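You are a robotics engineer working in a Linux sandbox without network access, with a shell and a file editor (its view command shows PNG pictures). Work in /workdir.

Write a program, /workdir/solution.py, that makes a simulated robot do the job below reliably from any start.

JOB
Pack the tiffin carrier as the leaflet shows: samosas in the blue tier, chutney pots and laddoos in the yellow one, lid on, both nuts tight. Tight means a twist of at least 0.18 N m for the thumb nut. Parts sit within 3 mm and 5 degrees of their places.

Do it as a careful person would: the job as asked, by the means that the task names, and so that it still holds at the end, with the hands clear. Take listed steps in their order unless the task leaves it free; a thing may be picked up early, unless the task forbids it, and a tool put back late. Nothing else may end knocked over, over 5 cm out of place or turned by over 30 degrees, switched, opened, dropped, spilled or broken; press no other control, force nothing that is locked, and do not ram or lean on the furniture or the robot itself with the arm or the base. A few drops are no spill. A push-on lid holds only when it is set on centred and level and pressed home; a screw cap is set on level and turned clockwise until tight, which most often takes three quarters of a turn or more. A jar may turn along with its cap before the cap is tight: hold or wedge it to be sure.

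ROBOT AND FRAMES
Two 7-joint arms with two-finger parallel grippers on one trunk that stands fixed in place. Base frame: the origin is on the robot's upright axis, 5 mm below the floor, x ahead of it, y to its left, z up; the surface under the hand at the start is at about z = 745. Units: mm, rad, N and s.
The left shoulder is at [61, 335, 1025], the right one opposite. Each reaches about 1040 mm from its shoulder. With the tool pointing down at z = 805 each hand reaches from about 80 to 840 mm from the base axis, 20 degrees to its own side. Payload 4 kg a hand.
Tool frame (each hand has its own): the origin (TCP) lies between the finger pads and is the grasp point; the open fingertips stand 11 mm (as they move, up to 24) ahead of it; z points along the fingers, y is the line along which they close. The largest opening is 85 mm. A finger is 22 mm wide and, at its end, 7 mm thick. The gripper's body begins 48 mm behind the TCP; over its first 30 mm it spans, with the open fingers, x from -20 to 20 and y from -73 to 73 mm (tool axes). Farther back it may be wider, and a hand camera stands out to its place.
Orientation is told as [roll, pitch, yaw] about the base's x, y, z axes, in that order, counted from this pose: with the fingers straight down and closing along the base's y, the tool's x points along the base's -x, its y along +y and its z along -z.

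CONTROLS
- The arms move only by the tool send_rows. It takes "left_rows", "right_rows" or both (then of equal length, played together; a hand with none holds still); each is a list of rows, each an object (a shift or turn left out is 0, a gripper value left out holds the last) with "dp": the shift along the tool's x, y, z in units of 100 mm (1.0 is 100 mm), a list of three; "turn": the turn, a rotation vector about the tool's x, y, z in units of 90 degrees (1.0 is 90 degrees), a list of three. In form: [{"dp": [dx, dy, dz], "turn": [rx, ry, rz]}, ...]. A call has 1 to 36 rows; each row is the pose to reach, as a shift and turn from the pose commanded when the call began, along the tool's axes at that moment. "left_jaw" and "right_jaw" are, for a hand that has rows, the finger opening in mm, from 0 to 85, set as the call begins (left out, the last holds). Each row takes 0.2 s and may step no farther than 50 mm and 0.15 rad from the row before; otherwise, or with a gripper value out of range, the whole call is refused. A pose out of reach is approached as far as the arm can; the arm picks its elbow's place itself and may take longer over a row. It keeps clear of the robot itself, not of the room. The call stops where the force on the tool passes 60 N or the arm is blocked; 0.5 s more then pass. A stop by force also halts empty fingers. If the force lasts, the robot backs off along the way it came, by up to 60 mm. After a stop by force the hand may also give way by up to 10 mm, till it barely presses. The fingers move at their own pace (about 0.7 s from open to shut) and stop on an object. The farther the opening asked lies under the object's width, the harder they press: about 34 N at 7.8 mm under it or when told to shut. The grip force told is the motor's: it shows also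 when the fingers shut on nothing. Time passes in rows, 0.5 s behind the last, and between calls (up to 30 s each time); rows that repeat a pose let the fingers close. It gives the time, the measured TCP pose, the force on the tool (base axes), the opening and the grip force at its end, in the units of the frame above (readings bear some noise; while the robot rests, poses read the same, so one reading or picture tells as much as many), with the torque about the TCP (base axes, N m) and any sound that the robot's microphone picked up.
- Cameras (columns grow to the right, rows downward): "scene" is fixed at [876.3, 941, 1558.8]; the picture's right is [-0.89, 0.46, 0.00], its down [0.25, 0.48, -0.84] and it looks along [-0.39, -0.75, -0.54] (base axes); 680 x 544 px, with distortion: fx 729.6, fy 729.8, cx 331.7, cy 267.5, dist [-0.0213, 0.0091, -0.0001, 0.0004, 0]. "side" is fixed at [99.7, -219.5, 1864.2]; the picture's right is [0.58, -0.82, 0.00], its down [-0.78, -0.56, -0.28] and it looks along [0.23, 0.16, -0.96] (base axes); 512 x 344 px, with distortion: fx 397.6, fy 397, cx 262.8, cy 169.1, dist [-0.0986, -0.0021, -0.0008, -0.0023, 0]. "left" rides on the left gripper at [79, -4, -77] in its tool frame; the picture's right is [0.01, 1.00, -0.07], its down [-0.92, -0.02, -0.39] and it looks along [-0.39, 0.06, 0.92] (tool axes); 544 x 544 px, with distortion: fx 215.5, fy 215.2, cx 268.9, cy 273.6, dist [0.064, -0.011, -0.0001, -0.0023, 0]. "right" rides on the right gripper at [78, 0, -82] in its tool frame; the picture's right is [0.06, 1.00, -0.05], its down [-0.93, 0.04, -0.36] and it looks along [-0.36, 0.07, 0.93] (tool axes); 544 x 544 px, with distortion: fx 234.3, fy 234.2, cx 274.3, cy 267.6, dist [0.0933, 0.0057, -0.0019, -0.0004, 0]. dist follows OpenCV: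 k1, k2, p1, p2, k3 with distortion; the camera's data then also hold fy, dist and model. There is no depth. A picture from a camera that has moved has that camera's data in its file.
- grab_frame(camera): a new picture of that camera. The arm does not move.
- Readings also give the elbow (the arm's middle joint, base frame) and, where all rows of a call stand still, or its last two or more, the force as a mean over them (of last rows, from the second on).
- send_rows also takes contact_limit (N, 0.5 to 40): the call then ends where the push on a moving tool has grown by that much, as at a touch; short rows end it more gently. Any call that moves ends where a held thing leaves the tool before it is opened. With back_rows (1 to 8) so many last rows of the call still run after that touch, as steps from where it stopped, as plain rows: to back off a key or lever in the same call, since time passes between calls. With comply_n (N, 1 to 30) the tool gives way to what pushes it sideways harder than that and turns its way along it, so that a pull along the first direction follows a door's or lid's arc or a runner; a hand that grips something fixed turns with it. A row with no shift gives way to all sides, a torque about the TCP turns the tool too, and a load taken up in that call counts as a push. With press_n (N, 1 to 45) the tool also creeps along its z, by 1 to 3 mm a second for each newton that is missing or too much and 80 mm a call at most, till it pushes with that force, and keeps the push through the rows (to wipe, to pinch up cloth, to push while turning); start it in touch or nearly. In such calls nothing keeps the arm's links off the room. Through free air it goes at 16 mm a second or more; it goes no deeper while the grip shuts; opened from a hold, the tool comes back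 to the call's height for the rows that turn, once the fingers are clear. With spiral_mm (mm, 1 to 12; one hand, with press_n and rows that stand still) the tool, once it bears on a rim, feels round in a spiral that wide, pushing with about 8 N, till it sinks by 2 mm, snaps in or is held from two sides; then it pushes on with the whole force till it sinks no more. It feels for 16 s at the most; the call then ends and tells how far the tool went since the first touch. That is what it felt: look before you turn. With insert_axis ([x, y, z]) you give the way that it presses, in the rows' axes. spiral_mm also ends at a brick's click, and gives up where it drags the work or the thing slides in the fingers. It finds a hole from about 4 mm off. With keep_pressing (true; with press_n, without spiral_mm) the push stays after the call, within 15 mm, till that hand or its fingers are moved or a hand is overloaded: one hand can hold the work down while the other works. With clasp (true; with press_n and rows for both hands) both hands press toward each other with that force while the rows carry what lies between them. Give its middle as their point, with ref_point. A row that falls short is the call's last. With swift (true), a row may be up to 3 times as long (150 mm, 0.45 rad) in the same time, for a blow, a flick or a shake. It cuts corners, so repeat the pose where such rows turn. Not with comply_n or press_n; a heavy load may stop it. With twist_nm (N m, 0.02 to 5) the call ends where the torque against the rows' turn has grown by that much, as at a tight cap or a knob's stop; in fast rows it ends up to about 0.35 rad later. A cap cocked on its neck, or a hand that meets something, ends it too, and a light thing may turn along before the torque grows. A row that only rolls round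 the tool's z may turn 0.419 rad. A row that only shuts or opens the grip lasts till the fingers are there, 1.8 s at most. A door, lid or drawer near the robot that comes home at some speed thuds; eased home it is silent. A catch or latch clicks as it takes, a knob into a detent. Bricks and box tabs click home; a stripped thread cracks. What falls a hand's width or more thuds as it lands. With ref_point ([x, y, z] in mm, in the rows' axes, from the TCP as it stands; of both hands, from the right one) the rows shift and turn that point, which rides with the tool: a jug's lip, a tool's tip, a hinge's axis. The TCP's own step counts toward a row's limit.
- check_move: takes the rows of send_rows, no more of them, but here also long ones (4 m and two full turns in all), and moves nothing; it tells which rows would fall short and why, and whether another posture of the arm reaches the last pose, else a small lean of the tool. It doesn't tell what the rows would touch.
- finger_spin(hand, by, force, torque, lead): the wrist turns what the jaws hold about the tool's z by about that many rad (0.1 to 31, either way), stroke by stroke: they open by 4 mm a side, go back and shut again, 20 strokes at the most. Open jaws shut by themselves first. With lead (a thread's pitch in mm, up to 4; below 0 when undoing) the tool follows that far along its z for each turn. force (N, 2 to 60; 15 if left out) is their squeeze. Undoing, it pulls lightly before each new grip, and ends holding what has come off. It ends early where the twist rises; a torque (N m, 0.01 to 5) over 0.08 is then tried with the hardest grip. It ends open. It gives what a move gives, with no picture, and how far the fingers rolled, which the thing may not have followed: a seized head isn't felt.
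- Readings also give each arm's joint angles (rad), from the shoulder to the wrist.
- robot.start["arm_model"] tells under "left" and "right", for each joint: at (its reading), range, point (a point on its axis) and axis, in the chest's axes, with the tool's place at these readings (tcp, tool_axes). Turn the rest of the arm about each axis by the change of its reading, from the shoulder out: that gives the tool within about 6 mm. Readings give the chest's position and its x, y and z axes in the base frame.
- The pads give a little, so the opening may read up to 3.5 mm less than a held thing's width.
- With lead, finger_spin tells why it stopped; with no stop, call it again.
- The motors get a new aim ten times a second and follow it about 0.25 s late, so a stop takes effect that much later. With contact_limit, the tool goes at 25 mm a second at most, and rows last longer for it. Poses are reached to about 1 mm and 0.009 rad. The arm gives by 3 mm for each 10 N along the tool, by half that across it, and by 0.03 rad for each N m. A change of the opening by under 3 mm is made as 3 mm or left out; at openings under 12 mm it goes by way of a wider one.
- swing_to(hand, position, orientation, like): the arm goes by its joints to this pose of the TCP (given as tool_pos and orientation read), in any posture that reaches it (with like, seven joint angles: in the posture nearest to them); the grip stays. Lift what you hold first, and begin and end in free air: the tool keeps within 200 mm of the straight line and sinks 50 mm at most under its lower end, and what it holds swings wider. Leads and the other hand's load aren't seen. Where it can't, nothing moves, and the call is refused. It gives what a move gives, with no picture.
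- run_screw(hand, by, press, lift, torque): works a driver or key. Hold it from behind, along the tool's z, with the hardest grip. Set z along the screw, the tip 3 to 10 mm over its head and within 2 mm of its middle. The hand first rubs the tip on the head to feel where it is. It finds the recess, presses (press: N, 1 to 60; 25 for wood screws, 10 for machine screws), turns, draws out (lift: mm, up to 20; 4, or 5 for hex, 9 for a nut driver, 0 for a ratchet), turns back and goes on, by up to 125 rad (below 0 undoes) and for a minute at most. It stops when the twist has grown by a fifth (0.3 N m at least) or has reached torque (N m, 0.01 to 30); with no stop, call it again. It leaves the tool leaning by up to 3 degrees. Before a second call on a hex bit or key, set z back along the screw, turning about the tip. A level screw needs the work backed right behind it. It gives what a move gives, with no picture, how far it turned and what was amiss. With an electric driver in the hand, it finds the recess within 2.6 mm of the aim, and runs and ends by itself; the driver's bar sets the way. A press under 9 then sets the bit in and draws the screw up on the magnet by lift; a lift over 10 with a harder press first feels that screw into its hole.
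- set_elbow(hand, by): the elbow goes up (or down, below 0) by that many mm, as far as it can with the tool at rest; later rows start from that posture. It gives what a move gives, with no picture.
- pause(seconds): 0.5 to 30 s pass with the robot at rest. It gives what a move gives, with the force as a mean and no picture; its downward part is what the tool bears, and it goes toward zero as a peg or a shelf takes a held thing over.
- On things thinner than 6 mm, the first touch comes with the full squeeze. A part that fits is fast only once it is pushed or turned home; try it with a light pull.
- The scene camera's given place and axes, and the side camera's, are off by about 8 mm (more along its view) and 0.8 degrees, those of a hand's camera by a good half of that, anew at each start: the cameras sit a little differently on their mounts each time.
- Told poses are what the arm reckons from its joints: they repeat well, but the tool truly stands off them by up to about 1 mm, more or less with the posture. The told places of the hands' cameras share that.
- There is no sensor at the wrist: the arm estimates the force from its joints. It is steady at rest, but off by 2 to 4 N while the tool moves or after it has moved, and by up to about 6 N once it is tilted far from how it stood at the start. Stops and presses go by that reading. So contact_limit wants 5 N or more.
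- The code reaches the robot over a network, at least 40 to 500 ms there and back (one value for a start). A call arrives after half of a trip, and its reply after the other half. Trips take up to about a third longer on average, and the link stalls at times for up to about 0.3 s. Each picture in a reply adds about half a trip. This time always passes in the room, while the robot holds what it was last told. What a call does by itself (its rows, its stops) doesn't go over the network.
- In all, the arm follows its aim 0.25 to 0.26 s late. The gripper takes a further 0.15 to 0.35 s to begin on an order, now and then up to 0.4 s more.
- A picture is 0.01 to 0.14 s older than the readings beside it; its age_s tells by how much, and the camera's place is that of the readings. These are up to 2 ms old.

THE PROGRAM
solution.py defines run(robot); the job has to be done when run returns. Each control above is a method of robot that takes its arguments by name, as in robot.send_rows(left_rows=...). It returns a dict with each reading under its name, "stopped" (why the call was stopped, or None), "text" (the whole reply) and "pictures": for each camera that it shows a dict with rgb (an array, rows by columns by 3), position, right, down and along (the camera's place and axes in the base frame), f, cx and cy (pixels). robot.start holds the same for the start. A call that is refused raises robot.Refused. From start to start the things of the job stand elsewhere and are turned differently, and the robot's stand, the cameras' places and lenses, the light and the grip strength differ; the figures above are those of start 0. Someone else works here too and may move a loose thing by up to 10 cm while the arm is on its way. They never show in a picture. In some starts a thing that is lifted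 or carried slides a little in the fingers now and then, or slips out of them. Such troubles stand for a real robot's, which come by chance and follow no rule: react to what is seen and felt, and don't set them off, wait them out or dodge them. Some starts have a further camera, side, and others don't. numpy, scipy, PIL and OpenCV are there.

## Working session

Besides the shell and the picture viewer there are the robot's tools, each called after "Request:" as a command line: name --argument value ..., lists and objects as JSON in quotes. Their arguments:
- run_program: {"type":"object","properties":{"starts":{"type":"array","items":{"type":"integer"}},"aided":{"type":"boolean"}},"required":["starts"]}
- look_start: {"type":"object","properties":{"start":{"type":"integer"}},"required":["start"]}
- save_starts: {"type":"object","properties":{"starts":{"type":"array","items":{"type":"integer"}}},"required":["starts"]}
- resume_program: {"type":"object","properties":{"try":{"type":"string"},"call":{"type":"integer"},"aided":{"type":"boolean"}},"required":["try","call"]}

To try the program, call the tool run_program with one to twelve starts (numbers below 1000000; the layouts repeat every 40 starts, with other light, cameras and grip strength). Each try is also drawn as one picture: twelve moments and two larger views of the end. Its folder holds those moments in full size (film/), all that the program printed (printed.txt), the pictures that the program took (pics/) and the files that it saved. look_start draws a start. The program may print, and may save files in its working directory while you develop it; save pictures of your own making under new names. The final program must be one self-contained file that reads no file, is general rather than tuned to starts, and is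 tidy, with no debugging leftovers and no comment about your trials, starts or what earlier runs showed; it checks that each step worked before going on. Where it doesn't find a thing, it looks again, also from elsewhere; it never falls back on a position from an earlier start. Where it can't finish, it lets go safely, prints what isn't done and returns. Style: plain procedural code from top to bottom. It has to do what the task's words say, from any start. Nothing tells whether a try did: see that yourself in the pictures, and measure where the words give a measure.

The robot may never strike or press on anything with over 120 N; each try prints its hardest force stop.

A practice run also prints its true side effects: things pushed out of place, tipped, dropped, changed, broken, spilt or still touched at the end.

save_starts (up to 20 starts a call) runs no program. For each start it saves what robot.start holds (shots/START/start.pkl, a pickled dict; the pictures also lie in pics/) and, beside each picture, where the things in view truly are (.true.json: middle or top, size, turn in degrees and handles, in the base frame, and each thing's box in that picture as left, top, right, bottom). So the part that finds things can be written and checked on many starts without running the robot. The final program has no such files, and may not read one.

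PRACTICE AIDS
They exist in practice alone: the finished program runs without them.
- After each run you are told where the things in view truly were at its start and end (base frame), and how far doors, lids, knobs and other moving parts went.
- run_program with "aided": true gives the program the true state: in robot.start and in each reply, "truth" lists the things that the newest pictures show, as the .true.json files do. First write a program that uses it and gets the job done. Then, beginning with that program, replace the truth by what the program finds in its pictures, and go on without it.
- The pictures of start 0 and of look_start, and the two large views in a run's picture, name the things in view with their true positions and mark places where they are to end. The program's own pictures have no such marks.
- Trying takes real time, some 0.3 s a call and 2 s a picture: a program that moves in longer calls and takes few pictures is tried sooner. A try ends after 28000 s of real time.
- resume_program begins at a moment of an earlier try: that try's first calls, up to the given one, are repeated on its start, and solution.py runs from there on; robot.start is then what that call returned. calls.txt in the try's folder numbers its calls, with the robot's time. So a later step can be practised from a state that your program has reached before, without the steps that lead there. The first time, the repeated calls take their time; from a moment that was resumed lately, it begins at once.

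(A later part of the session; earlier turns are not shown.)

```bash
cd /workdir && cat src/f_job.py
```

```text
# ---------------------------------------------------------------- taking and setting down

TWO_VIEWS = ((0.1, -0.28), (0.1, 0.28))


def holds(hand, grip):
    """Whether the thing is in the hand: a firm grip is felt, a light one is checked in a picture."""
    if grip.name not in DELICATE:
        return squeeze(hand) > 3 and max(1.5, grip.width - 6) < opening(hand) < grip.width + 6
    fit_in_hand(hand, [picture(hand)])
    return state.held.score > 0.4


def close_gently(hand, width, steps):
    """Closes a little farther with each of the steps (mm under the width) until the fingers just bear.

    Asked for a millimetre less than a thing's width, the jaws would press hard enough to crush it.
    """
    for number, step in enumerate(steps):
        set_jaw(hand, width - step + 3.4)
        set_jaw(hand, width - step)
        forces = []
        for _ in range(3):
            send(hand, [state.aim[hand]])
            forces.append(squeeze(hand))
        if np.mean(forces) > max(0.9 - 0.3 * number, 0.35):
            return True
    return False


def close_on(hand, grip):
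    """Shuts the jaws, as hard as the thing bears. Tells whether they met it."""
    if grip.name in DELICATE:
        return close_gently(hand, grip.width, np.arange(0.35, 2, 0.25))
    set_jaw(hand, grip.width - 4 if grip.name == "nut" else 0)
    return holds(hand, grip)


def pick_up(thing, way):
    """Looks at a thing once more and takes it. Tells whether it is in the hand."""
    hand, grip = way.hand, way.grip
    local_p, local_R = (grip.p - middle(thing)) @ thing.R, thing.R.T @ grip.R
    sides = sorted((-0.42, 0.42), key=lambda s: abs(apart(view_place(thing.p, grip.R, 0.05, s), SHOULDER[hand]) - 450))
    slopes = [(0.1, 0.6 * s) for s in sides] if thing.kind in LARGE else [(0.05, sides[0])]
    pics = pictures_of(hand, middle(thing), slopes, grip.R)
    above = grip.p - grip.R[:, 2] * (75 if thing.kind == "frame" else 55)
    if not travel(hand, above, grip.R, grip.take):
        return False
    pics.append(picture(hand))
    if not locate(thing, pics) or agreement(thing, pics[-1:], 2) < 0.4:
        if not locate(thing, pics[-1:]) and not locate(thing, look_round(hand, thing.p)):
            forget(thing)
        return False
    check_neighbours(thing, pics)
    p, R = middle(thing) + thing.R @ local_p, thing.R @ local_R
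    if norm(p - grip.p) > 6 or norm(rotation_vector(R @ grip.R.T)) > 0.09 or clearance(p, R, grip.width, grip.take, obstacles(thing, p)) < -1:
        return False
    move(hand, p - 32 * R[:, 2], R)
    if move(hand, p, step=3.5, contact_limit=6):
        blocked = norm(measured(hand)[0] - p) > 4
        move_by(hand, -R[:, 2] * (40 if blocked else 1.5))
        if blocked:
            return False
    if close_on(hand, grip):
        p1, R1 = measured(hand)
        offset = (p - p1) @ R1 * [0 if grip.name == "cross" else 1, 0, 1]
        state.held, state.in_hand = thing, ((thing.p - p) @ R + offset, R.T @ thing.R)
        if tilt(thing) < 0.05 and lowest(thing) < state.board + 3:
            state.vacated = [make_place(make_thing("board", thing.p, thing.R), (0, 0, 0), yaw=0.0)] * (thing.kind in LARGE)
        levelling = -lean_of(thing.R[:, 2]) * (thing.kind in LARGE and tilt(thing) < 0.2)
        move(hand, state.aim[hand][0] + 30 * UP, rotation(levelling) @ state.aim[hand][1], step=8)
        return still_held(hand, grip)
    set_jaw(hand, grip.take)
    move_by(hand, -R[:, 2] * 40)
    return False


def look_round(hand, p):
    """Wide pictures of the surroundings of a place."""
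    pics = []
    for amount in (1.5, 3.0, 4.5):
        outward = (p - SHOULDER[hand]) * [1, 1, 0]
        q = SHOULDER[hand] + outward * np.clip(norm(outward), 260, 620) / norm(outward)
        q[2] = cruise_height() + 50
        if travel(hand, q, wound(hand, q, amount)):
            pics.append(picture(hand))
    return pics


def still_held(hand, grip):
    """Whether the thing is still in the hand. If it has slipped out, looks for it below."""
    thing = state.held
    p, R = follow_hand(hand)
    if holds(hand, grip):
        return True
    state.held = None
    move(hand, np.r_[p[:2], max(p[2], cruise_height())], jaw=grip.take)
    find_fallen(hand, thing)
    return False


def find_fallen(hand, thing):
    """Looks round the place where a thing was lost, on the board and on the carrier; forgets it if it isn't there."""
    state.fallen.add(thing.kind)
    pics = look_round(hand, thing.p)
    for height in (0, 25, 50, 75, 95):
        thing.p[2] = state.board + height
        if locate(thing, pics):
            thing.packed = in_place(thing)
            return
    forget(thing)
    detect_leaning(thing.kind, pics)


def fit_in_hand(hand, pics):
    """Measures how the held thing sits in the fingers; the last picture is from the present pose."""
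    thing = state.held
    p, R = follow_hand(hand)
    views = [SimpleNamespace(**{**vars(pics[-1]), "image": pic.image}) for pic in pics]
    steady, slid = (make_thing(thing.kind, thing.p, thing.R) for _ in range(2))
    fit([steady], views, (2.5, 1.5, 1, 1), shift=(1, 1, 0.1), tipping=0.02 if thing.kind in LARGE else 1e-4, turning=0.02)
    fit([slid], views, (10, 7, 4, 2.5, 1.5, 1), shift=(5, 5, 1), tipping=1e-4 if thing.kind == "laddoo" else 0.03, turning=0.1)
    steady.score, slid.score = (agreement(t, views, 0.8) for t in (steady, slid))
    best = slid if slid.score > max(steady.score + 0.15, 0.55) else steady
    thing.p, thing.R, thing.score = best.p, best.R, best.score
    state.in_hand = (thing.p - p) @ R, R.T @ thing.R
    return best is steady


def follow_hand(hand):
    """Updates the held thing's pose from the tool's, which it gives."""
    p, R = measured(hand)
    state.held.p, state.held.R = p + R @ state.in_hand[0], R @ state.in_hand[1]
    return p, R


def tool_at_place(way):
    """The tool's pose that has the held thing in its place."""
    offset, axes = state.in_hand
    place, R = way.place, way.R
    lean = lean_of(R @ axes[:, 2])
    if norm(lean) < 0.4:
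        R = rotation(-lean) @ R
    if place.yaw is not None:
        R = spin(wrap(bearing(place.anchor.R[:, 0]) + place.yaw - bearing(R @ axes[:, 0]), SHAPES[state.held.kind].period)) @ R
    placed = make_thing(state.held.kind, at(place.anchor, place.local), R @ axes)
    return placed.p - R @ offset + (placed.p[2] - lowest(placed)) * UP, R


def let_go(hand, grip):
    p, R = follow_hand(hand)
    state.held = None
    set_jaw(hand, grip.release)
    move_by(hand, -R[:, 2] * 24, step=8)


def set_down(way):
    """Sets the held thing on the board. Tells whether it was held until then."""
    hand, thing = way.hand, state.held
    p, R = tool_at_place(way)
    if not travel(hand, p + 45 * UP, R) and holds(hand, way.grip):
        travel(hand, p + 45 * UP, R)
    if not still_held(hand, way.grip):
        return False
    fit_in_hand(hand, [picture(hand)])
    p, R = tool_at_place(way)
    if not move(hand, p + 4 * UP, R, step=5, contact_limit=7):
        move(hand, p, step=1, contact_limit=5)
    let_go(hand, way.grip)
    if not locate(thing, pictures_of(hand, middle(thing), TWO_VIEWS, tool_axes(yaw_and_lean(R)[0]))):
        find_fallen(hand, thing)
    return True


def height_above(hand, p):
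    return measured(hand)[0][2] - p[2]


def feel_in(way, p, R, entry):
    """Lowers a part over the rods, trying round about where it comes to rest on their tips.

    entry is how far above its place it would come to rest then. Tells whether it went in.
    """
    hand = way.hand
    lever = ROD_SPAN if state.held.kind in LARGE else 0.0
    for attempt in range(14):
        offset = 0.8 * np.sqrt(attempt) * heading(2.4 * attempt)
        twist = 0.006 * (0, 0, 1, -1)[attempt % 4] * (attempt > 5)
        settle(hand, p + offset + (entry + 4) * UP, spin(twist) @ R, lever)
        move_by(hand, -(height_above(hand, p) - entry + 5) * UP, step=1, contact_limit=5)
        if not holds(hand, way.grip):
            return False
        if height_above(hand, p) < entry - 3.2:
            if entry > 12:
                move_by(hand, -(height_above(hand, p) - 4) * UP, step=3, contact_limit=9)
            move_by(hand, -(height_above(hand, p) + 1.5) * UP, step=1, contact_limit=6)
            if height_above(hand, p) < 5.5:
                return True
        move_by(hand, (entry + 5 - height_above(hand, p)) * UP, step=6)
    return False


def put_into_carrier(way):
    """Brings the held thing to its place in the carrier. Tells whether it was let go there."""
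    hand, thing = way.hand, state.held
    top = state.stack[-1]
    large = thing.kind in LARGE
    pics = pictures_of(hand, middle(top), [(-0.2, 0)] if large else TWO_VIEWS, way.R)
    if not still_held(hand, way.grip) or not pics:
        return False
    fit_in_hand(hand, pics)
    blank_out(pics[-1], at(thing, np.vstack([SHAPES[thing.kind].parts[0][0], SHAPES[thing.kind].surface]) * [1.03, 1.03, 1]))
    for pic in pics:
        pic.free = pics[-1].free
    if not (agreement(top, pics, 2, details=False) > 0.4 if large else locate_carrier(pics)):
        state.carrier_lost = True
        return False
    entry = state.scale * {"samosa": 13, "laddoo": 13, "pot": 8.9, "nut": 7.8}.get(
        thing.kind, ROD_TOP - SEAT.get(thing.kind, 0) - EAR_UNDERSIDE.get(thing.kind, 0))
    p, R = tool_at_place(way)
    there = travel(hand, p + (entry + 12) * UP, R)
    if not still_held(hand, way.grip) or not there:
        return False
    p, R = tool_at_place(way)
    if thing.kind in DELICATE:
        p = p + min(drop_height(p, R, way.grip, obstacles(thing, p)), 14) * UP
        settle(hand, p + 11 * UP, R, 20)
        move_by(hand, -height_above(hand, p) * UP, step=1.5, contact_limit=5)
    elif not feel_in(way, p, R, entry):
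        still_held(hand, way.grip)
        return False
    let_go(hand, way.grip)
    if thing.kind in SOFT:
        thing.p[2] = at(top, TIER_FLOOR * UP)[2]
    return True


def nudge(thing, way):
    """Slides food that lies in its quarter into its exact place. Tells whether it is there."""
    hand = way.hand
    if not travel(hand, way.p + 30 * UP, way.R, way.width + 6):
        return False
    if agreement(thing, [picture(hand)], 2) > 0.4:
        settle(hand, way.p + 9 * UP, way.R, 20)
        if not move_by(hand, -height_above(hand, way.p) * UP, step=1.5, contact_limit=5):
            close_gently(hand, way.width, np.arange(0, 8, 0.6))
            for gain in (1.0, 0.8, 0.6):
                move(hand, state.aim[hand][0] + gain * (way.goal[0] - measured(hand)[0]), way.goal[1], step=1)
            set_jaw(hand, opening(hand) + 4)
        move_by(hand, 24 * UP, step=6)
    inspect(hand)
    return thing.packed


def push(thing, way):
    """Pushes food that can't be gripped in its tier towards its place. Tells whether it is there."""
    hand = way.hand
    if not travel(hand, way.p + 35 * UP, way.R, 0):
        return False
    if not move(hand, way.p, step=2, contact_limit=5):
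        move_by(hand, way.shift, step=1.5, contact_limit=5)
        move_by(hand, -2 * way.shift / norm(way.shift))
    move_by(hand, 35 * UP, step=6)
    inspect(hand)
    return thing.packed


def shift_aside(thing, places):
    """Moves a thing to one of these places on the board. Tells whether it is there."""
    way = plan(thing, places)
    return way is not None and pick_up(thing, way) and set_down(way)


# ---------------------------------------------------------------- the steps of the job

LEAFLET = {"blue": "the blue tier on the frame", "samosa": "the samosas in the blue tier",
           "yellow": "the yellow tier on the blue one", "pot": "the chutney pots in the yellow tier",
           "laddoo": "the laddoos in the yellow tier", "lid": "the lid on", "nut": "the nuts on their rods"}


def places_for(kind):
    """Where the leaflet shows such things."""
    if kind in LARGE:
        return [make_place(the("frame"), SEAT[kind] * UP, yaw=0.0)]
    if kind == "nut":
        return [make_place(the("frame"), (side * ROD_SPAN, 0, SEAT["nut"] + 6)) for side in (-1, 1)]
    angles = np.radians({"samosa": (45, 135, 225, 315), "pot": (45, 225), "laddoo": (135, 315)}[kind])
    points = [QUARTER_RADIUS[kind] * heading(a) + TIER_FLOOR * UP for a in angles]
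    if kind == "samosa":
        return [make_place(the("blue"), p, yaw=a) for p, a in zip(points, angles)]
    return [make_place(the("yellow"), p, closing=a + np.pi / 2) for p, a in zip(points, angles)]


def off_place(thing, place):
    return norm(thing.p - at(place.anchor, place.local))


def sits_in(thing, place):
    """Whether a thing is in its place, within the job's limits less a margin for measuring."""
    error = thing.p - at(place.anchor, place.local)
    turn = 0 if place.yaw is None else wrap(bearing(thing.R[:, 0]) - bearing(place.anchor.R[:, 0]) - place.yaw,
                                            SHAPES[thing.kind].period)
    share = np.clip(0.5 + 0.1 * (thing.tries + thing.packed), 0.6, 1.0)
    low, high = {"nut": (-9, 6), "laddoo": (-3.5, 2.4 * share)}.get(thing.kind, (-3.5, 3.5))
    angle = max(abs(turn), 0.7 * tilt(thing))
    return norm(error[:2]) < 3 * share and low < error[2] < high and angle < np.radians(5) * share


def in_place(thing):
    """Whether a small thing sits in one of its places on the carrier as it now stands."""
    due = bool(state.stack) and thing.kind in CONTENTS[state.stack[-1].kind]
    return due and any(sits_in(thing, place) for place in places_for(thing.kind))


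def look_at_carrier(hand, R=None):
    """Takes close pictures of the carrier and finds it in them; searches if it is gone. Gives the pictures."""
    for attempt in range(3):
        before = state.stack[-1].p
        pics = pictures_of(hand, middle(state.stack[-1]), TWO_VIEWS, R)
        if locate_carrier(pics):
            if apart(before, state.stack[-1].p) < 15:
                state.carrier_lost = False
                return pics
        elif not locate_carrier(look_round(hand, before)):
            locate_carrier(survey("left") + survey("right"))
    return []


def inspect_part(hand, part):
    """Looks whether a tier or the lid sits in its place, and notes it if so."""
    pics = pictures_of(hand, middle(part), TWO_VIEWS)
    if locate(part, pics):
        frame = make_thing("frame", np.r_[part.p[:2], the("frame").p[2]], spin(bearing(part.R[:, 0])))
        on_the_rods = apart(frame.p, the("frame").p) < 8 and abs(frame.R[:, 0] @ the("frame").R[:, 1]) < 0.08
        if on_the_rods and sits_in(part, make_place(frame, SEAT[part.kind] * UP, 0.0)):
            part.packed, part.R = True, frame.R
            state.stack.append(part)
            locate_carrier(pics)


def inspect(hand, R=None):
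    """Looks into the carrier and notes which of the things in view sit in their places. Tells whether it was seen."""
    pics = look_at_carrier(hand, R)
    for thing in [t for t in state.things if t.kind in CONTENTS[state.stack[-1].kind] and apart(t.p, the("frame").p) < 100]:
        if locate(thing, pics):
            thing.packed = in_place(thing)
        elif pics and (not thing.packed or (thing.kind in SOFT and agreement(thing, pics, 2) < 0.3)):
            thing.packed = False
            find_fallen(hand, thing)
    return bool(pics)


def nearest_hand(thing):
    return min(HANDS, key=lambda hand: apart(SHOULDER[hand], thing.p))


def check_lie(thing):
    """Looks closely at food that may lie on the wrong face: a laddoo that stands too high, or a pot after a fall."""
    if thing.kind == "laddoo" and (tilt(thing) > 0.05 or not -2.5 < off_floor(thing) < 1.3):
        pics = views_round(thing)
        if locate(thing, pics):
            find_lie(thing, pics)
    if thing.kind == "pot" and "pot" in state.fallen:
        pics = views_round(thing)
        if locate(thing, pics):
            find_pot_lid(thing, pics)


def open_steps():
    """The kinds of things that are still to be packed, in the leaflet's order."""
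    return [kind for kind in LEAFLET if sum(t.packed for t in state.things if t.kind == kind) < COUNT[kind]]


def pack(kind):
    """Puts things of a kind into their places till all are there or an earlier step needs mending. False if it is stuck."""
    state.setbacks = 0
    dead_ends = []
    for _ in range(4 * COUNT[kind] + 14):
        if state.carrier_lost:
            look_at_carrier(nearest_hand(the("frame")))
        if open_steps()[:1] != [kind]:
            return True
        loose = [t for t in state.things if t.kind == kind and not t.packed]
        if not loose:
            unseen = missing(kind)
            if not search(kind) and missing(kind) == unseen:
                return False
            continue
        loose.sort(key=lambda t: apart(t.p, the("frame").p))
        thing = loose[state.setbacks // 4 % len(loose)]
        state.setbacks = 0 if advance(thing, dead_ends) else state.setbacks + 1
        if state.setbacks % 4 == 3 and apart(thing.p, the("frame").p) > 100:
            state.doubted.append(thing)
            forget(thing)
            search(kind)
    return False


def advance(thing, dead_ends):
    """Packs a thing, or else sets it down nearer upright or within better reach. Tells whether that worked."""
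    check_lie(thing)
    others = [t for t in state.things if t.kind == thing.kind and t is not thing]
    places = [place for place in places_for(thing.kind) if all(off_place(t, place) > 25 for t in others)]
    distance = apart(thing.p, the("frame").p)
    if in_carrier(thing):
        return mend(thing, places)
    if thing.kind in LARGE and (distance < 140 or tilt(thing) > 0.2):
        if distance < 8:
            inspect_part(nearest_hand(thing), thing)
        return thing.packed or shift_aside(thing, free_spots(thing) + state.vacated)
    if tilt(thing) < 0.08:
        way = plan(thing, places)
        if way is not None:
            return carry_in(thing, way)
        dead_ends.append(thing.p)
    return shift_aside(thing, free_spots(thing, avoid=dead_ends))


def mend(thing, places):
    """Deals with food that lies amiss in its tier: slides it, takes it out again or pushes it. Tells whether that worked."""
    place = min(places, key=lambda place: off_place(thing, place))
    if thing.kind in SOFT and off_place(thing, place) < 14 and tilt(thing) < 0.2 and abs(off_floor(thing)) < 4:
        way = plan_nudge(thing, place)
        if way is not None:
            thing.tries += 1
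            return nudge(thing, way)
    way = plan(thing, free_spots(thing))
    if way is None and thing.kind == "laddoo":
        ball = turned(thing, -lean_of(thing.R[:, 2]))
        thing.p, thing.R = ball.p, ball.R
        way = plan(thing, free_spots(thing))
    if way is not None and state.setbacks % 4 < 3:
        return pick_up(thing, way) and set_down(way)
    way = plan_push(thing, place)
    return way is not None and push(thing, way)


def carry_in(thing, way):
    """Takes a thing, puts it into the carrier and checks it there. If it won't go in, sets it down again.

    Before a tier or the lid covers food, that is checked once more.
    """
    if thing.kind in LARGE and not (inspect(way.hand, way.R) and open_steps()[0] == thing.kind):
        return False
    origin = thing.p.copy()
    if not pick_up(thing, way):
        return False
    if put_into_carrier(way):
        thing.tries += 1
        if thing.kind in LARGE:
            inspect_part(way.hand, thing)
        else:
            inspect(way.hand)
    elif state.held is not None:
        way.place, way.R = make_place(make_thing("board", origin, np.eye(3)), (0, 0, 0)), way.grip.R
        set_down(way)
    return thing.packed


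def handy(frame, limit):
    """Whether both hands reach all over the frame, and each has a rod on its own side."""
    rods = sorted(at(frame, [(-ROD_SPAN, 0, 0), (ROD_SPAN, 0, 0)]), key=lambda p: -p[1])
    return (stretch(frame.p) < limit and abs(frame.R[0, 0]) < 0.6
            and all(apart(rod, SHOULDER[hand]) < limit + 25 for rod, hand in zip(rods, HANDS)))


def in_the_way(frame):
    """The things that a frame in this pose, with the tiers on it, would touch or nearly touch."""
    edge = at(frame, np.vstack([lathe([(TIER_RADIUS, 0), (45, 0), (15, 0)], sides=24), box((-97, 97), (-9, 9), (0,))]))
    return [t for t in state.things if t.kind != "frame" and apart(t.p, frame.p) < 230 and distance_to(t, edge).min() < 10]


def set_up_frame():
    """Makes sure that the frame stands where both hands can work on it; moves it no more than it must."""
    state.setbacks = 0
    for _ in range(12):
        if missing("frame") and not search("frame"):
            return False
        frame = the("frame")
        if handy(frame, 655):
            frame.packed = True
            state.stack = [frame]
            return True
        yaw = bearing(frame.R[:, 0])
        least = np.clip(wrap(yaw - np.pi / 2, np.pi), -0.5, 0.5)
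        options = [make_thing("frame", p, spin(np.pi / 2 + a)) for p in board_grid(20) for a in (least, -0.5, 0, 0.5)]
        options = [(goal, in_the_way(goal)) for goal in options if handy(goal, 642)]
        if not options:
            return False
        goal, blockers = min(options, key=lambda o: apart(o[0].p, frame.p) + 30 * abs(wrap(bearing(o[0].R[:, 0]) - yaw, np.pi))
                             + sum(500 if t.kind in LARGE else 70 for t in o[1]))
        if blockers:
            thing = blockers[state.setbacks % len(blockers)]
            done = shift_aside(thing, free_spots(thing, [goal]))
        else:
            done = shift_aside(frame, [spot_on_board(goal.p, bearing(goal.R[:, 0]))])
        state.setbacks = 0 if done else state.setbacks + 1
    return False
```

```bash
cd /workdir && cat src/a_head.py src/c_vision.py
```

```text
"""Packs the tiffin carrier: blue tier, samosas, yellow tier, pots, laddoos, lid, nuts.

Lengths are in mm and angles in rad. The parts' shapes are given at a nominal size; their true
size, their places and the height of the board are measured with the hand cameras.
A thing's pose is the middle of its underside (p) and its axes (R).
"""
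from itertools import product
from types import SimpleNamespace

import cv2
import numpy as np
from scipy.spatial.transform import Rotation

HANDS = ("left", "right")
SIDE = {"left": 1, "right": -1}
OTHER = {"left": "right", "right": "left"}
SHOULDER = {hand: np.array([60.0, 330.0 * SIDE[hand], 1025.0]) for hand in HANDS}
UP = np.array([0.0, 0.0, 1.0])
FINGERS_DOWN = np.diag([-1.0, 1.0, -1.0])
CAMERA_MOUNT = np.array([80.0, 0.0, -79.0])
UPPER_ARM, FOREARM, HAND_LENGTH = 421.0, 314.0, 309.5

state = SimpleNamespace()


# ---------------------------------------------------------------- geometry

def norm(v):
    return np.linalg.norm(v, axis=-1)


def heading(angle):
    return np.array([np.cos(angle), np.sin(angle), 0.0])


def bearing(v):
    return np.arctan2(v[1], v[0])


def wrap(angle, period=2 * np.pi):
    return (angle + period / 2) % period - period / 2


def rotation(vector):
    return cv2.Rodrigues(np.asarray(vector, float))[0]


def rotation_vector(R):
    return Rotation.from_matrix(R).as_rotvec()


def spin(angle):
    return rotation(angle * UP)


def lean_of(axis):
    """The rotation vector that tips the vertical onto this axis."""
    return heading(bearing(axis) + np.pi / 2) * np.arctan2(norm(axis[:2]), axis[2])


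def tool_axes(yaw, lean=(0, 0, 0)):
    """The axes of a tool that points down, leans by a rotation vector and is then turned by yaw."""
    return spin(yaw) @ rotation(lean) @ FINGERS_DOWN


def yaw_and_lean(R):
    lean = lean_of(-R[:, 2])
    yaw = bearing(rotation(-lean) @ -R[:, 0])
    return yaw, spin(-yaw) @ lean


# ---------------------------------------------------------------- pictures

def make_picture(hand, data, tool, opening):
    """A white-balanced picture with its camera and a mask of what the gripper leaves free."""
    image = data["rgb"].astype(np.float32)
    if hand not in state.white:
        pixels = image[:300:4, ::4].reshape(-1, 3) + 1
        state.white[hand] = np.median(pixels / pixels.mean(1, keepdims=True), 0)
    pic = SimpleNamespace(hand=hand, data=data, image=cv2.GaussianBlur(image / state.white[hand], (0, 0), 0.7),
                          free=np.ones(image.shape[:2], np.uint8), tcp=tool[0],
                          arm=spin(bearing(tool[0] - SHOULDER[hand])))
    mount_camera(pic)
    p, R = tool
    tip, half = fingertip(opening), opening / 2
    for side in (-1, 1):
        finger = np.vstack([box((-12, 12), (half - 0.5, half + 9), (tip + 2,)),
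                            box((-14, 14), (half - 0.5, half + 17), (tip - 40,))])
        link = np.vstack([box((-16, 16), (half + 8, half + 32), (tip - 34,)), box((-20, 20), (5, 85), (-55,))])
        for piece in (finger, link):
            blank_out(pic, p + (piece * [1, side, 1]) @ R.T)
    pic.free[int(project(pic, p + R @ [0, 0, -28])[1]):] = 0
    pic.free[:4] = pic.free[:, :4] = pic.free[:, -4:] = 0
    return pic


def mount_camera(pic):
    """Sets the camera's place: the told one, corrected for the errors of its mount and of the arm."""
    mount_shift, mount_turn, arm_shift, arm_turn = state.correction[pic.hand]
    told = np.array([pic.data["right"], pic.data["down"], pic.data["along"]], float)
    sag = rotation(pic.arm @ arm_turn)
    pic.position = pic.tcp + arm_shift + sag @ (pic.data["position"] + mount_shift @ told - pic.tcp)
    pic.axes = rotation(mount_turn).T @ told @ sag.T


def project(pic, points):
    q = (points - pic.position) @ pic.axes.T
    depth = np.maximum(q[..., 2], 0.4 * norm(q[..., :2]) + 1e-6)
    x, y = q[..., 0] / depth, q[..., 1] / depth
    k1, k2, p1, p2, k3 = pic.data["dist"]
    r = x * x + y * y
    gain = 1 + np.polyval([k3, k2, k1, 0], np.minimum(r, 3.0))
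    u = x * gain + 2 * p1 * x * y + p2 * (r + 2 * x * x)
    v = y * gain + p1 * (r + 2 * y * y) + 2 * p2 * x * y
    return np.stack([pic.data["f"] * u + pic.data["cx"], pic.data["fy"] * v + pic.data["cy"]], -1)


def blank_out(pic, points):
    cv2.fillConvexPoly(pic.free, cv2.convexHull(project(pic, points).round().astype(np.int32)), 0)


def sample(image, pixels, interpolation):
    pixels = pixels.astype(np.float32)
    return cv2.remap(image, pixels[..., 0], pixels[..., 1], interpolation)


def in_view(pic, points):
    rays = points - pic.position
    free = sample(pic.free, np.array(project(pic, points), ndmin=3), cv2.INTER_NEAREST).reshape(points.shape[:-1])
    return (free > 0) & (rays @ pic.axes[2] > 0.55 * norm(rays))


def hidden_by(cover, pic, points):
    """Which points a tier's wall or the lid hides from the camera."""
    height = SHAPES[cover.kind].height
    q = (points - cover.p) @ cover.R / state.scale
    ray = (pic.position - points) @ cover.R
    ray = ray[:, :2] / np.maximum(ray[:, 2:], 1)
    low, high = np.maximum(-q[:, 2], 0), height - q[:, 2]
    nearest = np.clip(-(q[:, :2] * ray).sum(1) / ((ray * ray).sum(1) + 1e-9), low, high)
    behind = norm(q[:, :2] + ray * nearest[:, None]) < TIER_RADIUS - 1
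    if cover.kind in TIERS:
        inside = (norm(q[:, :2]) < TIER_INSIDE + 1) & (q[:, 2] > 0)
        behind = np.where(inside, norm(q[:, :2] + ray * high[:, None]) > TIER_INSIDE - 1, behind)
    return behind & (high > 0.5)


# ---------------------------------------------------------------- fitting shapes to edges

def outline(thing, pic):
    """The visible points of a thing's outlines, their outward normals in the picture and their parts."""
    points, normals, parts = [], [], []
    for number, (local, _) in enumerate(SHAPES[thing.kind].parts):
        corners = at(thing, local)
        pixels = project(pic, corners)
        i = cv2.convexHull(pixels.astype(np.float32), returnPoints=False)[:, 0]
        j = np.roll(i, -1)
        sides = pixels[j] - pixels[i]
        lengths = norm(sides) + 1e-9
        ends = np.cumsum(lengths)
        count = int(np.clip(ends[-1] / 3, 6 if number else 20, 60 if number else 120))
        along = (np.arange(count) + 0.5) * ends[-1] / count
        k = np.searchsorted(ends, along)
        share = ((ends[k] - along) / lengths[k])[:, None]
        points.append(corners[i[k]] * share + corners[j[k]] * (1 - share))
        normals.append(sides[k, ::-1] * [1, -1] / lengths[k, None])
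        parts.append(np.full(count, number))
    points, normals, parts = np.vstack(points), np.vstack(normals), np.concatenate(parts)
    seen = in_view(pic, points)
    for cover in [thing] + [t for t in state.things if t.kind != thing.kind and t is not state.held]:
        if cover.kind in TIERS + ("lid",) and apart(cover.p, thing.p) < 250:
            seen &= ~hidden_by(cover, pic, points)
    return points[seen], normals[seen], parts[seen]


def find_edges(thing, pic, reach):
    """Looks across the outlines for edges. Gives points, normals, parts, offsets in px and which were found."""
    points, normals, parts = outline(thing, pic)
    if not len(points):
        return points, normals, parts, np.zeros(0), np.zeros(0, bool)
    steps = np.arange(-np.ceil(2 * reach) - 2, np.ceil(2 * reach) + 3) / 2
    profile = sample(pic.image, project(pic, points)[:, None] + steps[:, None] * normals[:, None], cv2.INTER_CUBIC)
    change = profile[:, :-2] - profile[:, 2:]
    strength = norm(change)
    on_its_own_colour = thing.kind in ("samosa", "laddoo", "nut") and any(
        t.kind == "yellow" and apart(t.p, thing.p) < TIER_RADIUS for t in state.things)
    for number, (_, colour) in enumerate(SHAPES[thing.kind].parts):
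        if colour is not None and not on_its_own_colour:
            strength[parts == number] = change[parts == number] @ colour
    rows = np.arange(len(points))
    peaks = (strength[:, 1:-1] >= strength[:, :-2]) & (strength[:, 1:-1] >= strength[:, 2:])
    k = np.argmax(strength[:, 1:-1] * peaks * (1 - 0.4 * (steps[2:-2] / steps[-3]) ** 2), 1)
    before, peak, after = strength[rows, k], strength[rows, k + 1], strength[rows, k + 2]
    found = peaks[rows, k] & (peak > 4.5)
    offsets = steps[k + 2] + found * 0.25 * (before - after) / np.minimum(before - 2 * peak + after, -1e-6)
    return points, normals, parts, offsets, found


def pixels_per_mm(pic, point):
    return pic.data["f"] / max((point - pic.position) @ pic.axes[2], 40)


def shows(pic, thing):
    return in_view(pic, at(thing, SHAPES[thing.kind].parts[0][0])).mean() > 0.25


def edge_equations(thing, pic, reach):
    """The edges' offsets, and how they change with the thing's pose, the scale and the camera's corrections."""
    reach = max(1.5, reach * pixels_per_mm(pic, thing.p))
    points, normals, _, offsets, found = find_edges(thing, pic, reach)
    points, normals = points[found], normals[found]
    slope = ((project(pic, points + 0.1 * np.eye(3)[:, None]) - project(pic, points)) * normals).sum(2).T / 0.1
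    jacobian = np.c_[slope, np.cross(points - middle(thing), slope), (slope * (points - thing.p)).sum(1),
                     -slope @ pic.axes.T, -np.cross(points - pic.position, slope) @ pic.axes.T,
                     -slope, -np.cross(points - pic.tcp, slope) @ pic.arm]
    return jacobian, offsets[found], max(0.4, reach / 4)


def fit(things, pics, reaches, shift=(20, 20, 5), tipping=1e-4, turning=0.5, calibrate=False):
    """Moves the things onto their edges, searched for within each of the reaches (mm) in turn.

    shift, tipping and turning say how far the given poses may be off. With calibrate, the parts'
    scale and the cameras' corrections are adjusted too.
    """
    n = 6 * len(things)
    shared = np.r_[0.03, np.tile([4, 4, 8, 0.01, 0.01, 0.01, 0.8, 0.8, 0.8, 0.003, 0.003, 1e-5], 2)]
    own = [[*shift, tipping, tipping, turning if SHAPES[t.kind].period else 1e-4] for t in things]
    spread = np.r_[np.ravel(own), shared * (1 if calibrate else 1e-6)]
    total = np.zeros(len(spread))
    pairs = [(np.r_[6 * i:6 * i + 6, n, n + 1 + 12 * HANDS.index(pic.hand) + np.arange(12)], t, pic)
             for i, t in enumerate(things) for pic in pics if shows(pic, t)]
    for reach in reaches:
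        blocks = [(columns, *edge_equations(t, pic, reach)) for columns, t, pic in pairs]
        step = np.zeros(len(spread))
        for softening in (3, 2, 1.4, 1, 1):
            lhs, rhs = np.diag(spread ** -2.0), -total / spread ** 2
            for columns, jacobian, offsets, width in blocks:
                weighted = jacobian.T / (1 + ((offsets - jacobian @ step[columns]) / (width * softening)) ** 2)
                weighted /= (2 * width) ** 2
                lhs[np.ix_(columns, columns)] += weighted @ jacobian
                rhs[columns] += weighted @ offsets
            step = spread * np.linalg.solve(lhs * np.outer(spread, spread), rhs * spread)
        total += step
        for thing, change in zip(things, step[:n].reshape(-1, 6)):
            centre = middle(thing) + change[:3]
            thing.R = rotation(change[3:]) @ thing.R
            thing.p = thing.p + centre - middle(thing)
        if calibrate:
            state.scale *= 1 + step[n]
            for hand, change in zip(HANDS, step[n + 1:].reshape(2, 4, 3)):
                state.correction[hand] += change
            for pic in pics:
                mount_camera(pic)


def agreement(thing, pics, slack=0.7, details=True):
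    """The share of a thing's visible outlines that lie on edges; its body and its details count alike."""
    hits, counts = np.zeros(2), np.zeros(2)
    for pic in pics:
        if shows(pic, thing):
            width = max(0.8, slack * pixels_per_mm(pic, thing.p))
            _, _, parts, offsets, found = find_edges(thing, pic, 2 * width)
            detail = parts > 0
            hits += np.bincount(detail, found * np.exp(-0.5 * (offsets / width) ** 2), 2)
            counts += np.bincount(detail, minlength=2)
    return (hits / np.maximum(counts, (20, 6)))[:len(SHAPES[thing.kind].parts) if details else 1].mean()


# ---------------------------------------------------------------- finding things

MAP_STEP = 2.0
WORK_MIDDLE, WORK_EXTENT = (550.0, 0.0), (420.0, 680.0)
GOOD_FIT = {"blue": 0.5, "yellow": 0.5, "frame": 0.45, "lid": 0.55, "samosa": 0.6, "pot": 0.55, "laddoo": 0.55,
            "nut": 0.55}


def disc(radius, size):
    y, x = np.mgrid[-size:size + 1, -size:size + 1]
    return np.clip(radius - np.hypot(x, y) + 0.5, 0, 1).astype(np.float32)


def likeness(kind, pics, grid):
    """For each point of a level grid, how much it looks like the middle of such a thing."""
    colour = SHAPES[kind].parts[0][1]
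    radius = SHAPES[kind].radius * state.scale / MAP_STEP
    size = int(1.3 * radius) + 6
    total, views = 0, 0
    for pic in pics:
        steepness = (pic.position[2] - grid[..., 2]) / norm(pic.position - grid)
        seen = cv2.erode(in_view(pic, grid).astype(np.float32), np.ones((3, 3))) * steepness ** 8
        plan = sample(pic.image, project(pic, grid), cv2.INTER_LINEAR)
        if colour is None:
            down, across = np.gradient(plan.mean(2))
            edge = across + 1j * down
            total = total + seen * edge ** 2 / (np.abs(edge) ** 2 + 9)
        else:
            total = total + seen * np.clip(plan @ colour / (plan.max(2) + 15), 0, 0.5) * 2
        views = views + seen
    mean = total / np.maximum(views, 0.02)
    if colour is None:
        y, x = np.mgrid[-size:size + 1, -size:size + 1]
        ring = disc(radius + 1.5, size) - disc(radius - 1.5, size)
        ring = ring / ring.sum() * np.exp(2j * np.arctan2(y, x))
        return 2 * (cv2.filter2D(mean.real, -1, ring.real) + cv2.filter2D(mean.imag, -1, ring.imag))
    inner = disc(radius, size)
    ring = disc(1.3 * radius + 5, size) - disc(1.3 * radius, size)
    return cv2.filter2D(mean, -1, inner / inner.sum() - (kind not in LARGE) * ring / ring.sum())


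def candidates(kind, pics, centre, extent, most):
    """The likeliest places of such things, within extent of a centre and at its height."""
    if not pics:
        return []
    xs, ys = (np.arange(-e, e, MAP_STEP) + c for c, e in zip(centre, extent))
    lift = SHAPES[kind].waist * state.scale
    grid = np.stack(np.broadcast_arrays(xs[None], ys[:, None], centre[2] + lift), -1)
    value = likeness(kind, pics, grid).astype(np.float32)
    peaks = (value >= cv2.dilate(value, np.ones((17, 17)))) & (value > 0.18)
    return (grid[peaks] - lift * UP)[np.argsort(-value[peaks])[:most]]


def nearest_pictures(thing, pics):
    return sorted((pic for pic in pics if shows(pic, thing)), key=lambda pic: norm(pic.position - thing.p))[:6]


def refined(guess, pics):
    """A fitted and scored copy of a guess. It stands level unless leaning fits clearly better; a laddoo keeps its lie."""
    pics = nearest_pictures(guess, pics)
    upside_down = guess.kind == "pot" and guess.R[2, 2] < 0
    level = turned(guess, -lean_of(guess.R[:, 2] * (-1 if upside_down else 1)) * (guess.kind != "laddoo"))
    fit([level], pics, (8, 5, 3, 2, 1.5))
    if level.kind == "frame":
        fit_rods(level, pics, 20)
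    level.score = agreement(level, pics)
    if level.score > 0.88 or (level.score < 0.15 and tilt(guess) < 0.05) or level.kind in ("frame", "laddoo"):
        return level
    leaning = make_thing(guess.kind, *((guess.p, guess.R) if tilt(guess) > 0.05 else (level.p, level.R)))
    fit([leaning], pics, (8, 5, 3, 2, 1.5), shift=(20, 20, 20), tipping=0.3)
    leaning.score = agreement(leaning, pics)
    return leaning if leaning.score > level.score + 0.08 and tilt(leaning) > 0.04 else level


def fit_rods(frame, pics, play):
    """Fits the frame after a fine search over its turn, since one side of a rod looks like the other."""
    guesses = [make_thing("frame", frame.p, spin(a) @ frame.R) for a in np.linspace(-1, 1, 17) * min(play, 6) / ROD_SPAN]
    frame.R = max(guesses, key=lambda t: agreement(t, pics)).R
    fit([frame], pics, (1.5, 1, 1), shift=(play, play, play), turning=play / ROD_SPAN)


def fitted_at(kind, p, pics):
    """Fits a thing that stands near p, turned in any way."""
    period = SHAPES[kind].period
    turns = np.arange(0, period, 0.06 if kind in LARGE else 0.26) if period else [0.0]
    guesses = [make_thing(kind, p, spin(a)) for a in turns]
    near = nearest_pictures(guesses[0], pics)[:3]
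    return refined(max(guesses, key=lambda t: agreement(t, near, 2.5)), pics)


def overlaps(a, b):
    """Whether a would fill the same room as b. A small thing may lie in a large one, and any thing on what is packed."""
    if (a.kind in LARGE) != (b.kind in LARGE):
        small, large = (b, a) if a.kind in LARGE else (a, b)
        distance, height = apart(small.p, large.p), small.p[2] - large.p[2]
        in_wall = large.kind in TIERS and abs(distance - TIER_RADIUS) < 10 and height < 30
        return not small.packed and (in_wall or (distance < TIER_RADIUS and height < -2.5))
    if b.kind in LARGE and b.packed:
        return apart(a.p, b.p) < 50 and a.p[2] < at(b, SHAPES[b.kind].height * UP)[2] - 3.5
    near = apart(middle(a), middle(b)) < 0.7 * (SHAPES[a.kind].radius + SHAPES[b.kind].radius)
    return near and abs(lowest(a) - lowest(b)) < (12 if b.packed else 25)


def sightings(kind, pics, centre, extent, most, others):
    """Well-fitting things of a kind, within extent of a centre and at its height, where no others are."""
    found = []
    for p in candidates(kind, pics, centre, extent, most):
        if not any(overlaps(make_thing(kind, p, np.eye(3)), t) for t in others):
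            thing = fitted_at(kind, p, pics)
            whole = any(in_view(pic, at(thing, SHAPES[kind].parts[0][0])).mean() > 0.7 for pic in pics)
            odd = any(t.kind in TIERS and not t.packed and apart(t.p, thing.p) < TIER_RADIUS for t in others)
            if whole and thing.score > GOOD_FIT[kind] + 0.25 * odd and -16 < lowest(thing) - state.board < 130:
                found.append(thing)
    return [thing for thing in found if not any(overlaps(thing, t) for t in others)]


def credit(thing):
    """How far a sighting is believed: less so where such a thing couldn't be taken before."""
    return thing.score - 0.3 * sum(t.kind == thing.kind and apart(t.p, thing.p) < 15 for t in state.doubted)


def detect(kinds, pics, height=0.0):
    """Adds to the known things the missing ones of these kinds that the pictures show."""
    centre = np.array([*WORK_MIDDLE, state.board + height])
    found = [thing for kind in kinds if missing(kind)
             for thing in sightings(kind, pics, centre, WORK_EXTENT, 5 if kind in LARGE else 22, state.things)]
    for thing in sorted(found, key=credit, reverse=True):
        if missing(thing.kind) and not any(overlaps(thing, t) for t in state.things):
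            state.things.append(thing)


def leaning_at(kind, p, pics):
    """Fits a thing that leans steeply near p, in any way."""
    level = make_thing(kind, p, np.eye(3))
    near = nearest_pictures(level, pics)[:4]
    guesses = [turned(level, angle * heading(a)) for angle in (0.35, 0.8, 1.3) for a in np.arange(6) * np.pi / 3]
    for guess in guesses:
        fit([guess], near, (16, 10, 6, 3), shift=(30, 30, 30), tipping=0.3)
    best = max(guesses, key=lambda t: agreement(t, near, 1.5, details=False))
    guesses = [turned(best, a * best.R[:, 2]) for a in np.arange(0, SHAPES[kind].period + 0.01, 0.06)]
    return refined(max(guesses, key=lambda t: agreement(t, near, 2.5)), pics)


def detect_leaning(kind, pics):
    """Adds a missing thing that has fallen against something, if the pictures show it."""
    places = [p for height in (15, 50, 85)
              for p in candidates(kind, pics, np.array([*WORK_MIDDLE, state.board + height]), WORK_EXTENT, 2 + 2 * COUNT[kind])]
    found = [leaning_at(kind, p, pics) for p in places if not any(overlaps(make_thing(kind, p, np.eye(3)), t) for t in state.things)]
    least = GOOD_FIT[kind] + (0.15 if kind in SOFT else 0.05)
    found = [t for t in found if t.score > least and not any(overlaps(t, other) for other in state.things)]
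    if found:
        state.things.append(max(found, key=credit))


def locate(thing, pics):
    """Updates a known thing from new pictures, searching round its last place. Tells whether it was seen."""
    found = [refined(thing, pics)]
    if found[0].score < GOOD_FIT[thing.kind] + 0.05:
        carried_along = thing.packed and thing.kind in LARGE
        others = [t for t in state.things if t is not thing and t is not state.held and not (t.packed and carried_along)]
        found += sightings(thing.kind, pics, thing.p, (220, 220), 6, others)
    best = max(found, key=lambda t: t.score)
    if best.score < GOOD_FIT[thing.kind]:
        return False
    thing.p, thing.R, thing.score = best.p, best.R, best.score
    return True


def missing(kind):
    return COUNT[kind] - sum(t.kind == kind for t in state.things)


# ---------------------------------------------------------------- how laddoos and pots lie

LADDOO_RESTS = np.radians([0, 43, 74, 102, 138, 170])


def off_floor(thing):
    """How high a thing's lowest point is over the nearest surface that could bear it."""
    floors = [at(t, TIER_FLOOR * UP)[2] for t in state.things if t.kind in TIERS and apart(t.p, thing.p) < TIER_INSIDE]
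    return min((lowest(thing) - z for z in floors or (state.board, state.board - BOARD_THICKNESS)), key=abs)


def outline_misfit(thing, pics):
    """How far the edges stray from a thing's outline, in mm, whatever its place and size in each picture."""
    errors = []
    for pic in pics:
        scale = pixels_per_mm(pic, thing.p)
        _, normals, _, offsets, found = find_edges(thing, pic, 3.5 * scale)
        if found.sum() > 25:
            terms = np.c_[normals[found], np.ones(found.sum())]
            errors.append(np.abs(offsets[found] - terms @ np.linalg.pinv(terms) @ offsets[found]).mean() / scale)
    return np.mean(errors or [1.0])


def find_lie(laddoo, pics):
    """Tells from its outlines on which of its faces a laddoo rests, and where its top points."""
    upright = turned(laddoo, -lean_of(laddoo.R[:, 2]))
    options = []
    for angle in LADDOO_RESTS:
        ways = np.linspace(0, 2 * np.pi, int(1 + 24 * np.sin(angle)), endpoint=False)
        best = min((turned(upright, angle * heading(a)) for a in ways), key=lambda t: outline_misfit(t, pics))
        best = min((turned(best, a * UP) for a in np.linspace(-0.15, 0.15, 11)), key=lambda t: outline_misfit(t, pics))
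        fit([best], pics, (3, 2, 1.5))
        options.append(best)
    best = min(options, key=lambda t: outline_misfit(t, pics) + 0.025 * min(abs(off_floor(t)), 3))
    laddoo.p, laddoo.R = best.p, best.R


def find_pot_lid(pot, pics):
    """Tells which end of a pot is its lid, which is of a purer green than the cup."""
    points = at(pot, lathe([(8, SHAPES["pot"].height)], sides=8))
    colours = [np.median(sample(pic.image, project(pic, points)[None], cv2.INTER_LINEAR)[0], 0)
               for pic in pics if in_view(pic, points).all()]
    if colours and all(red > 0.7 * green for red, green, _ in colours):
        other_way = refined(make_thing("pot", points.mean(0), pot.R * [1, -1, -1]), pics)
        pot.p, pot.R = other_way.p, other_way.R
```

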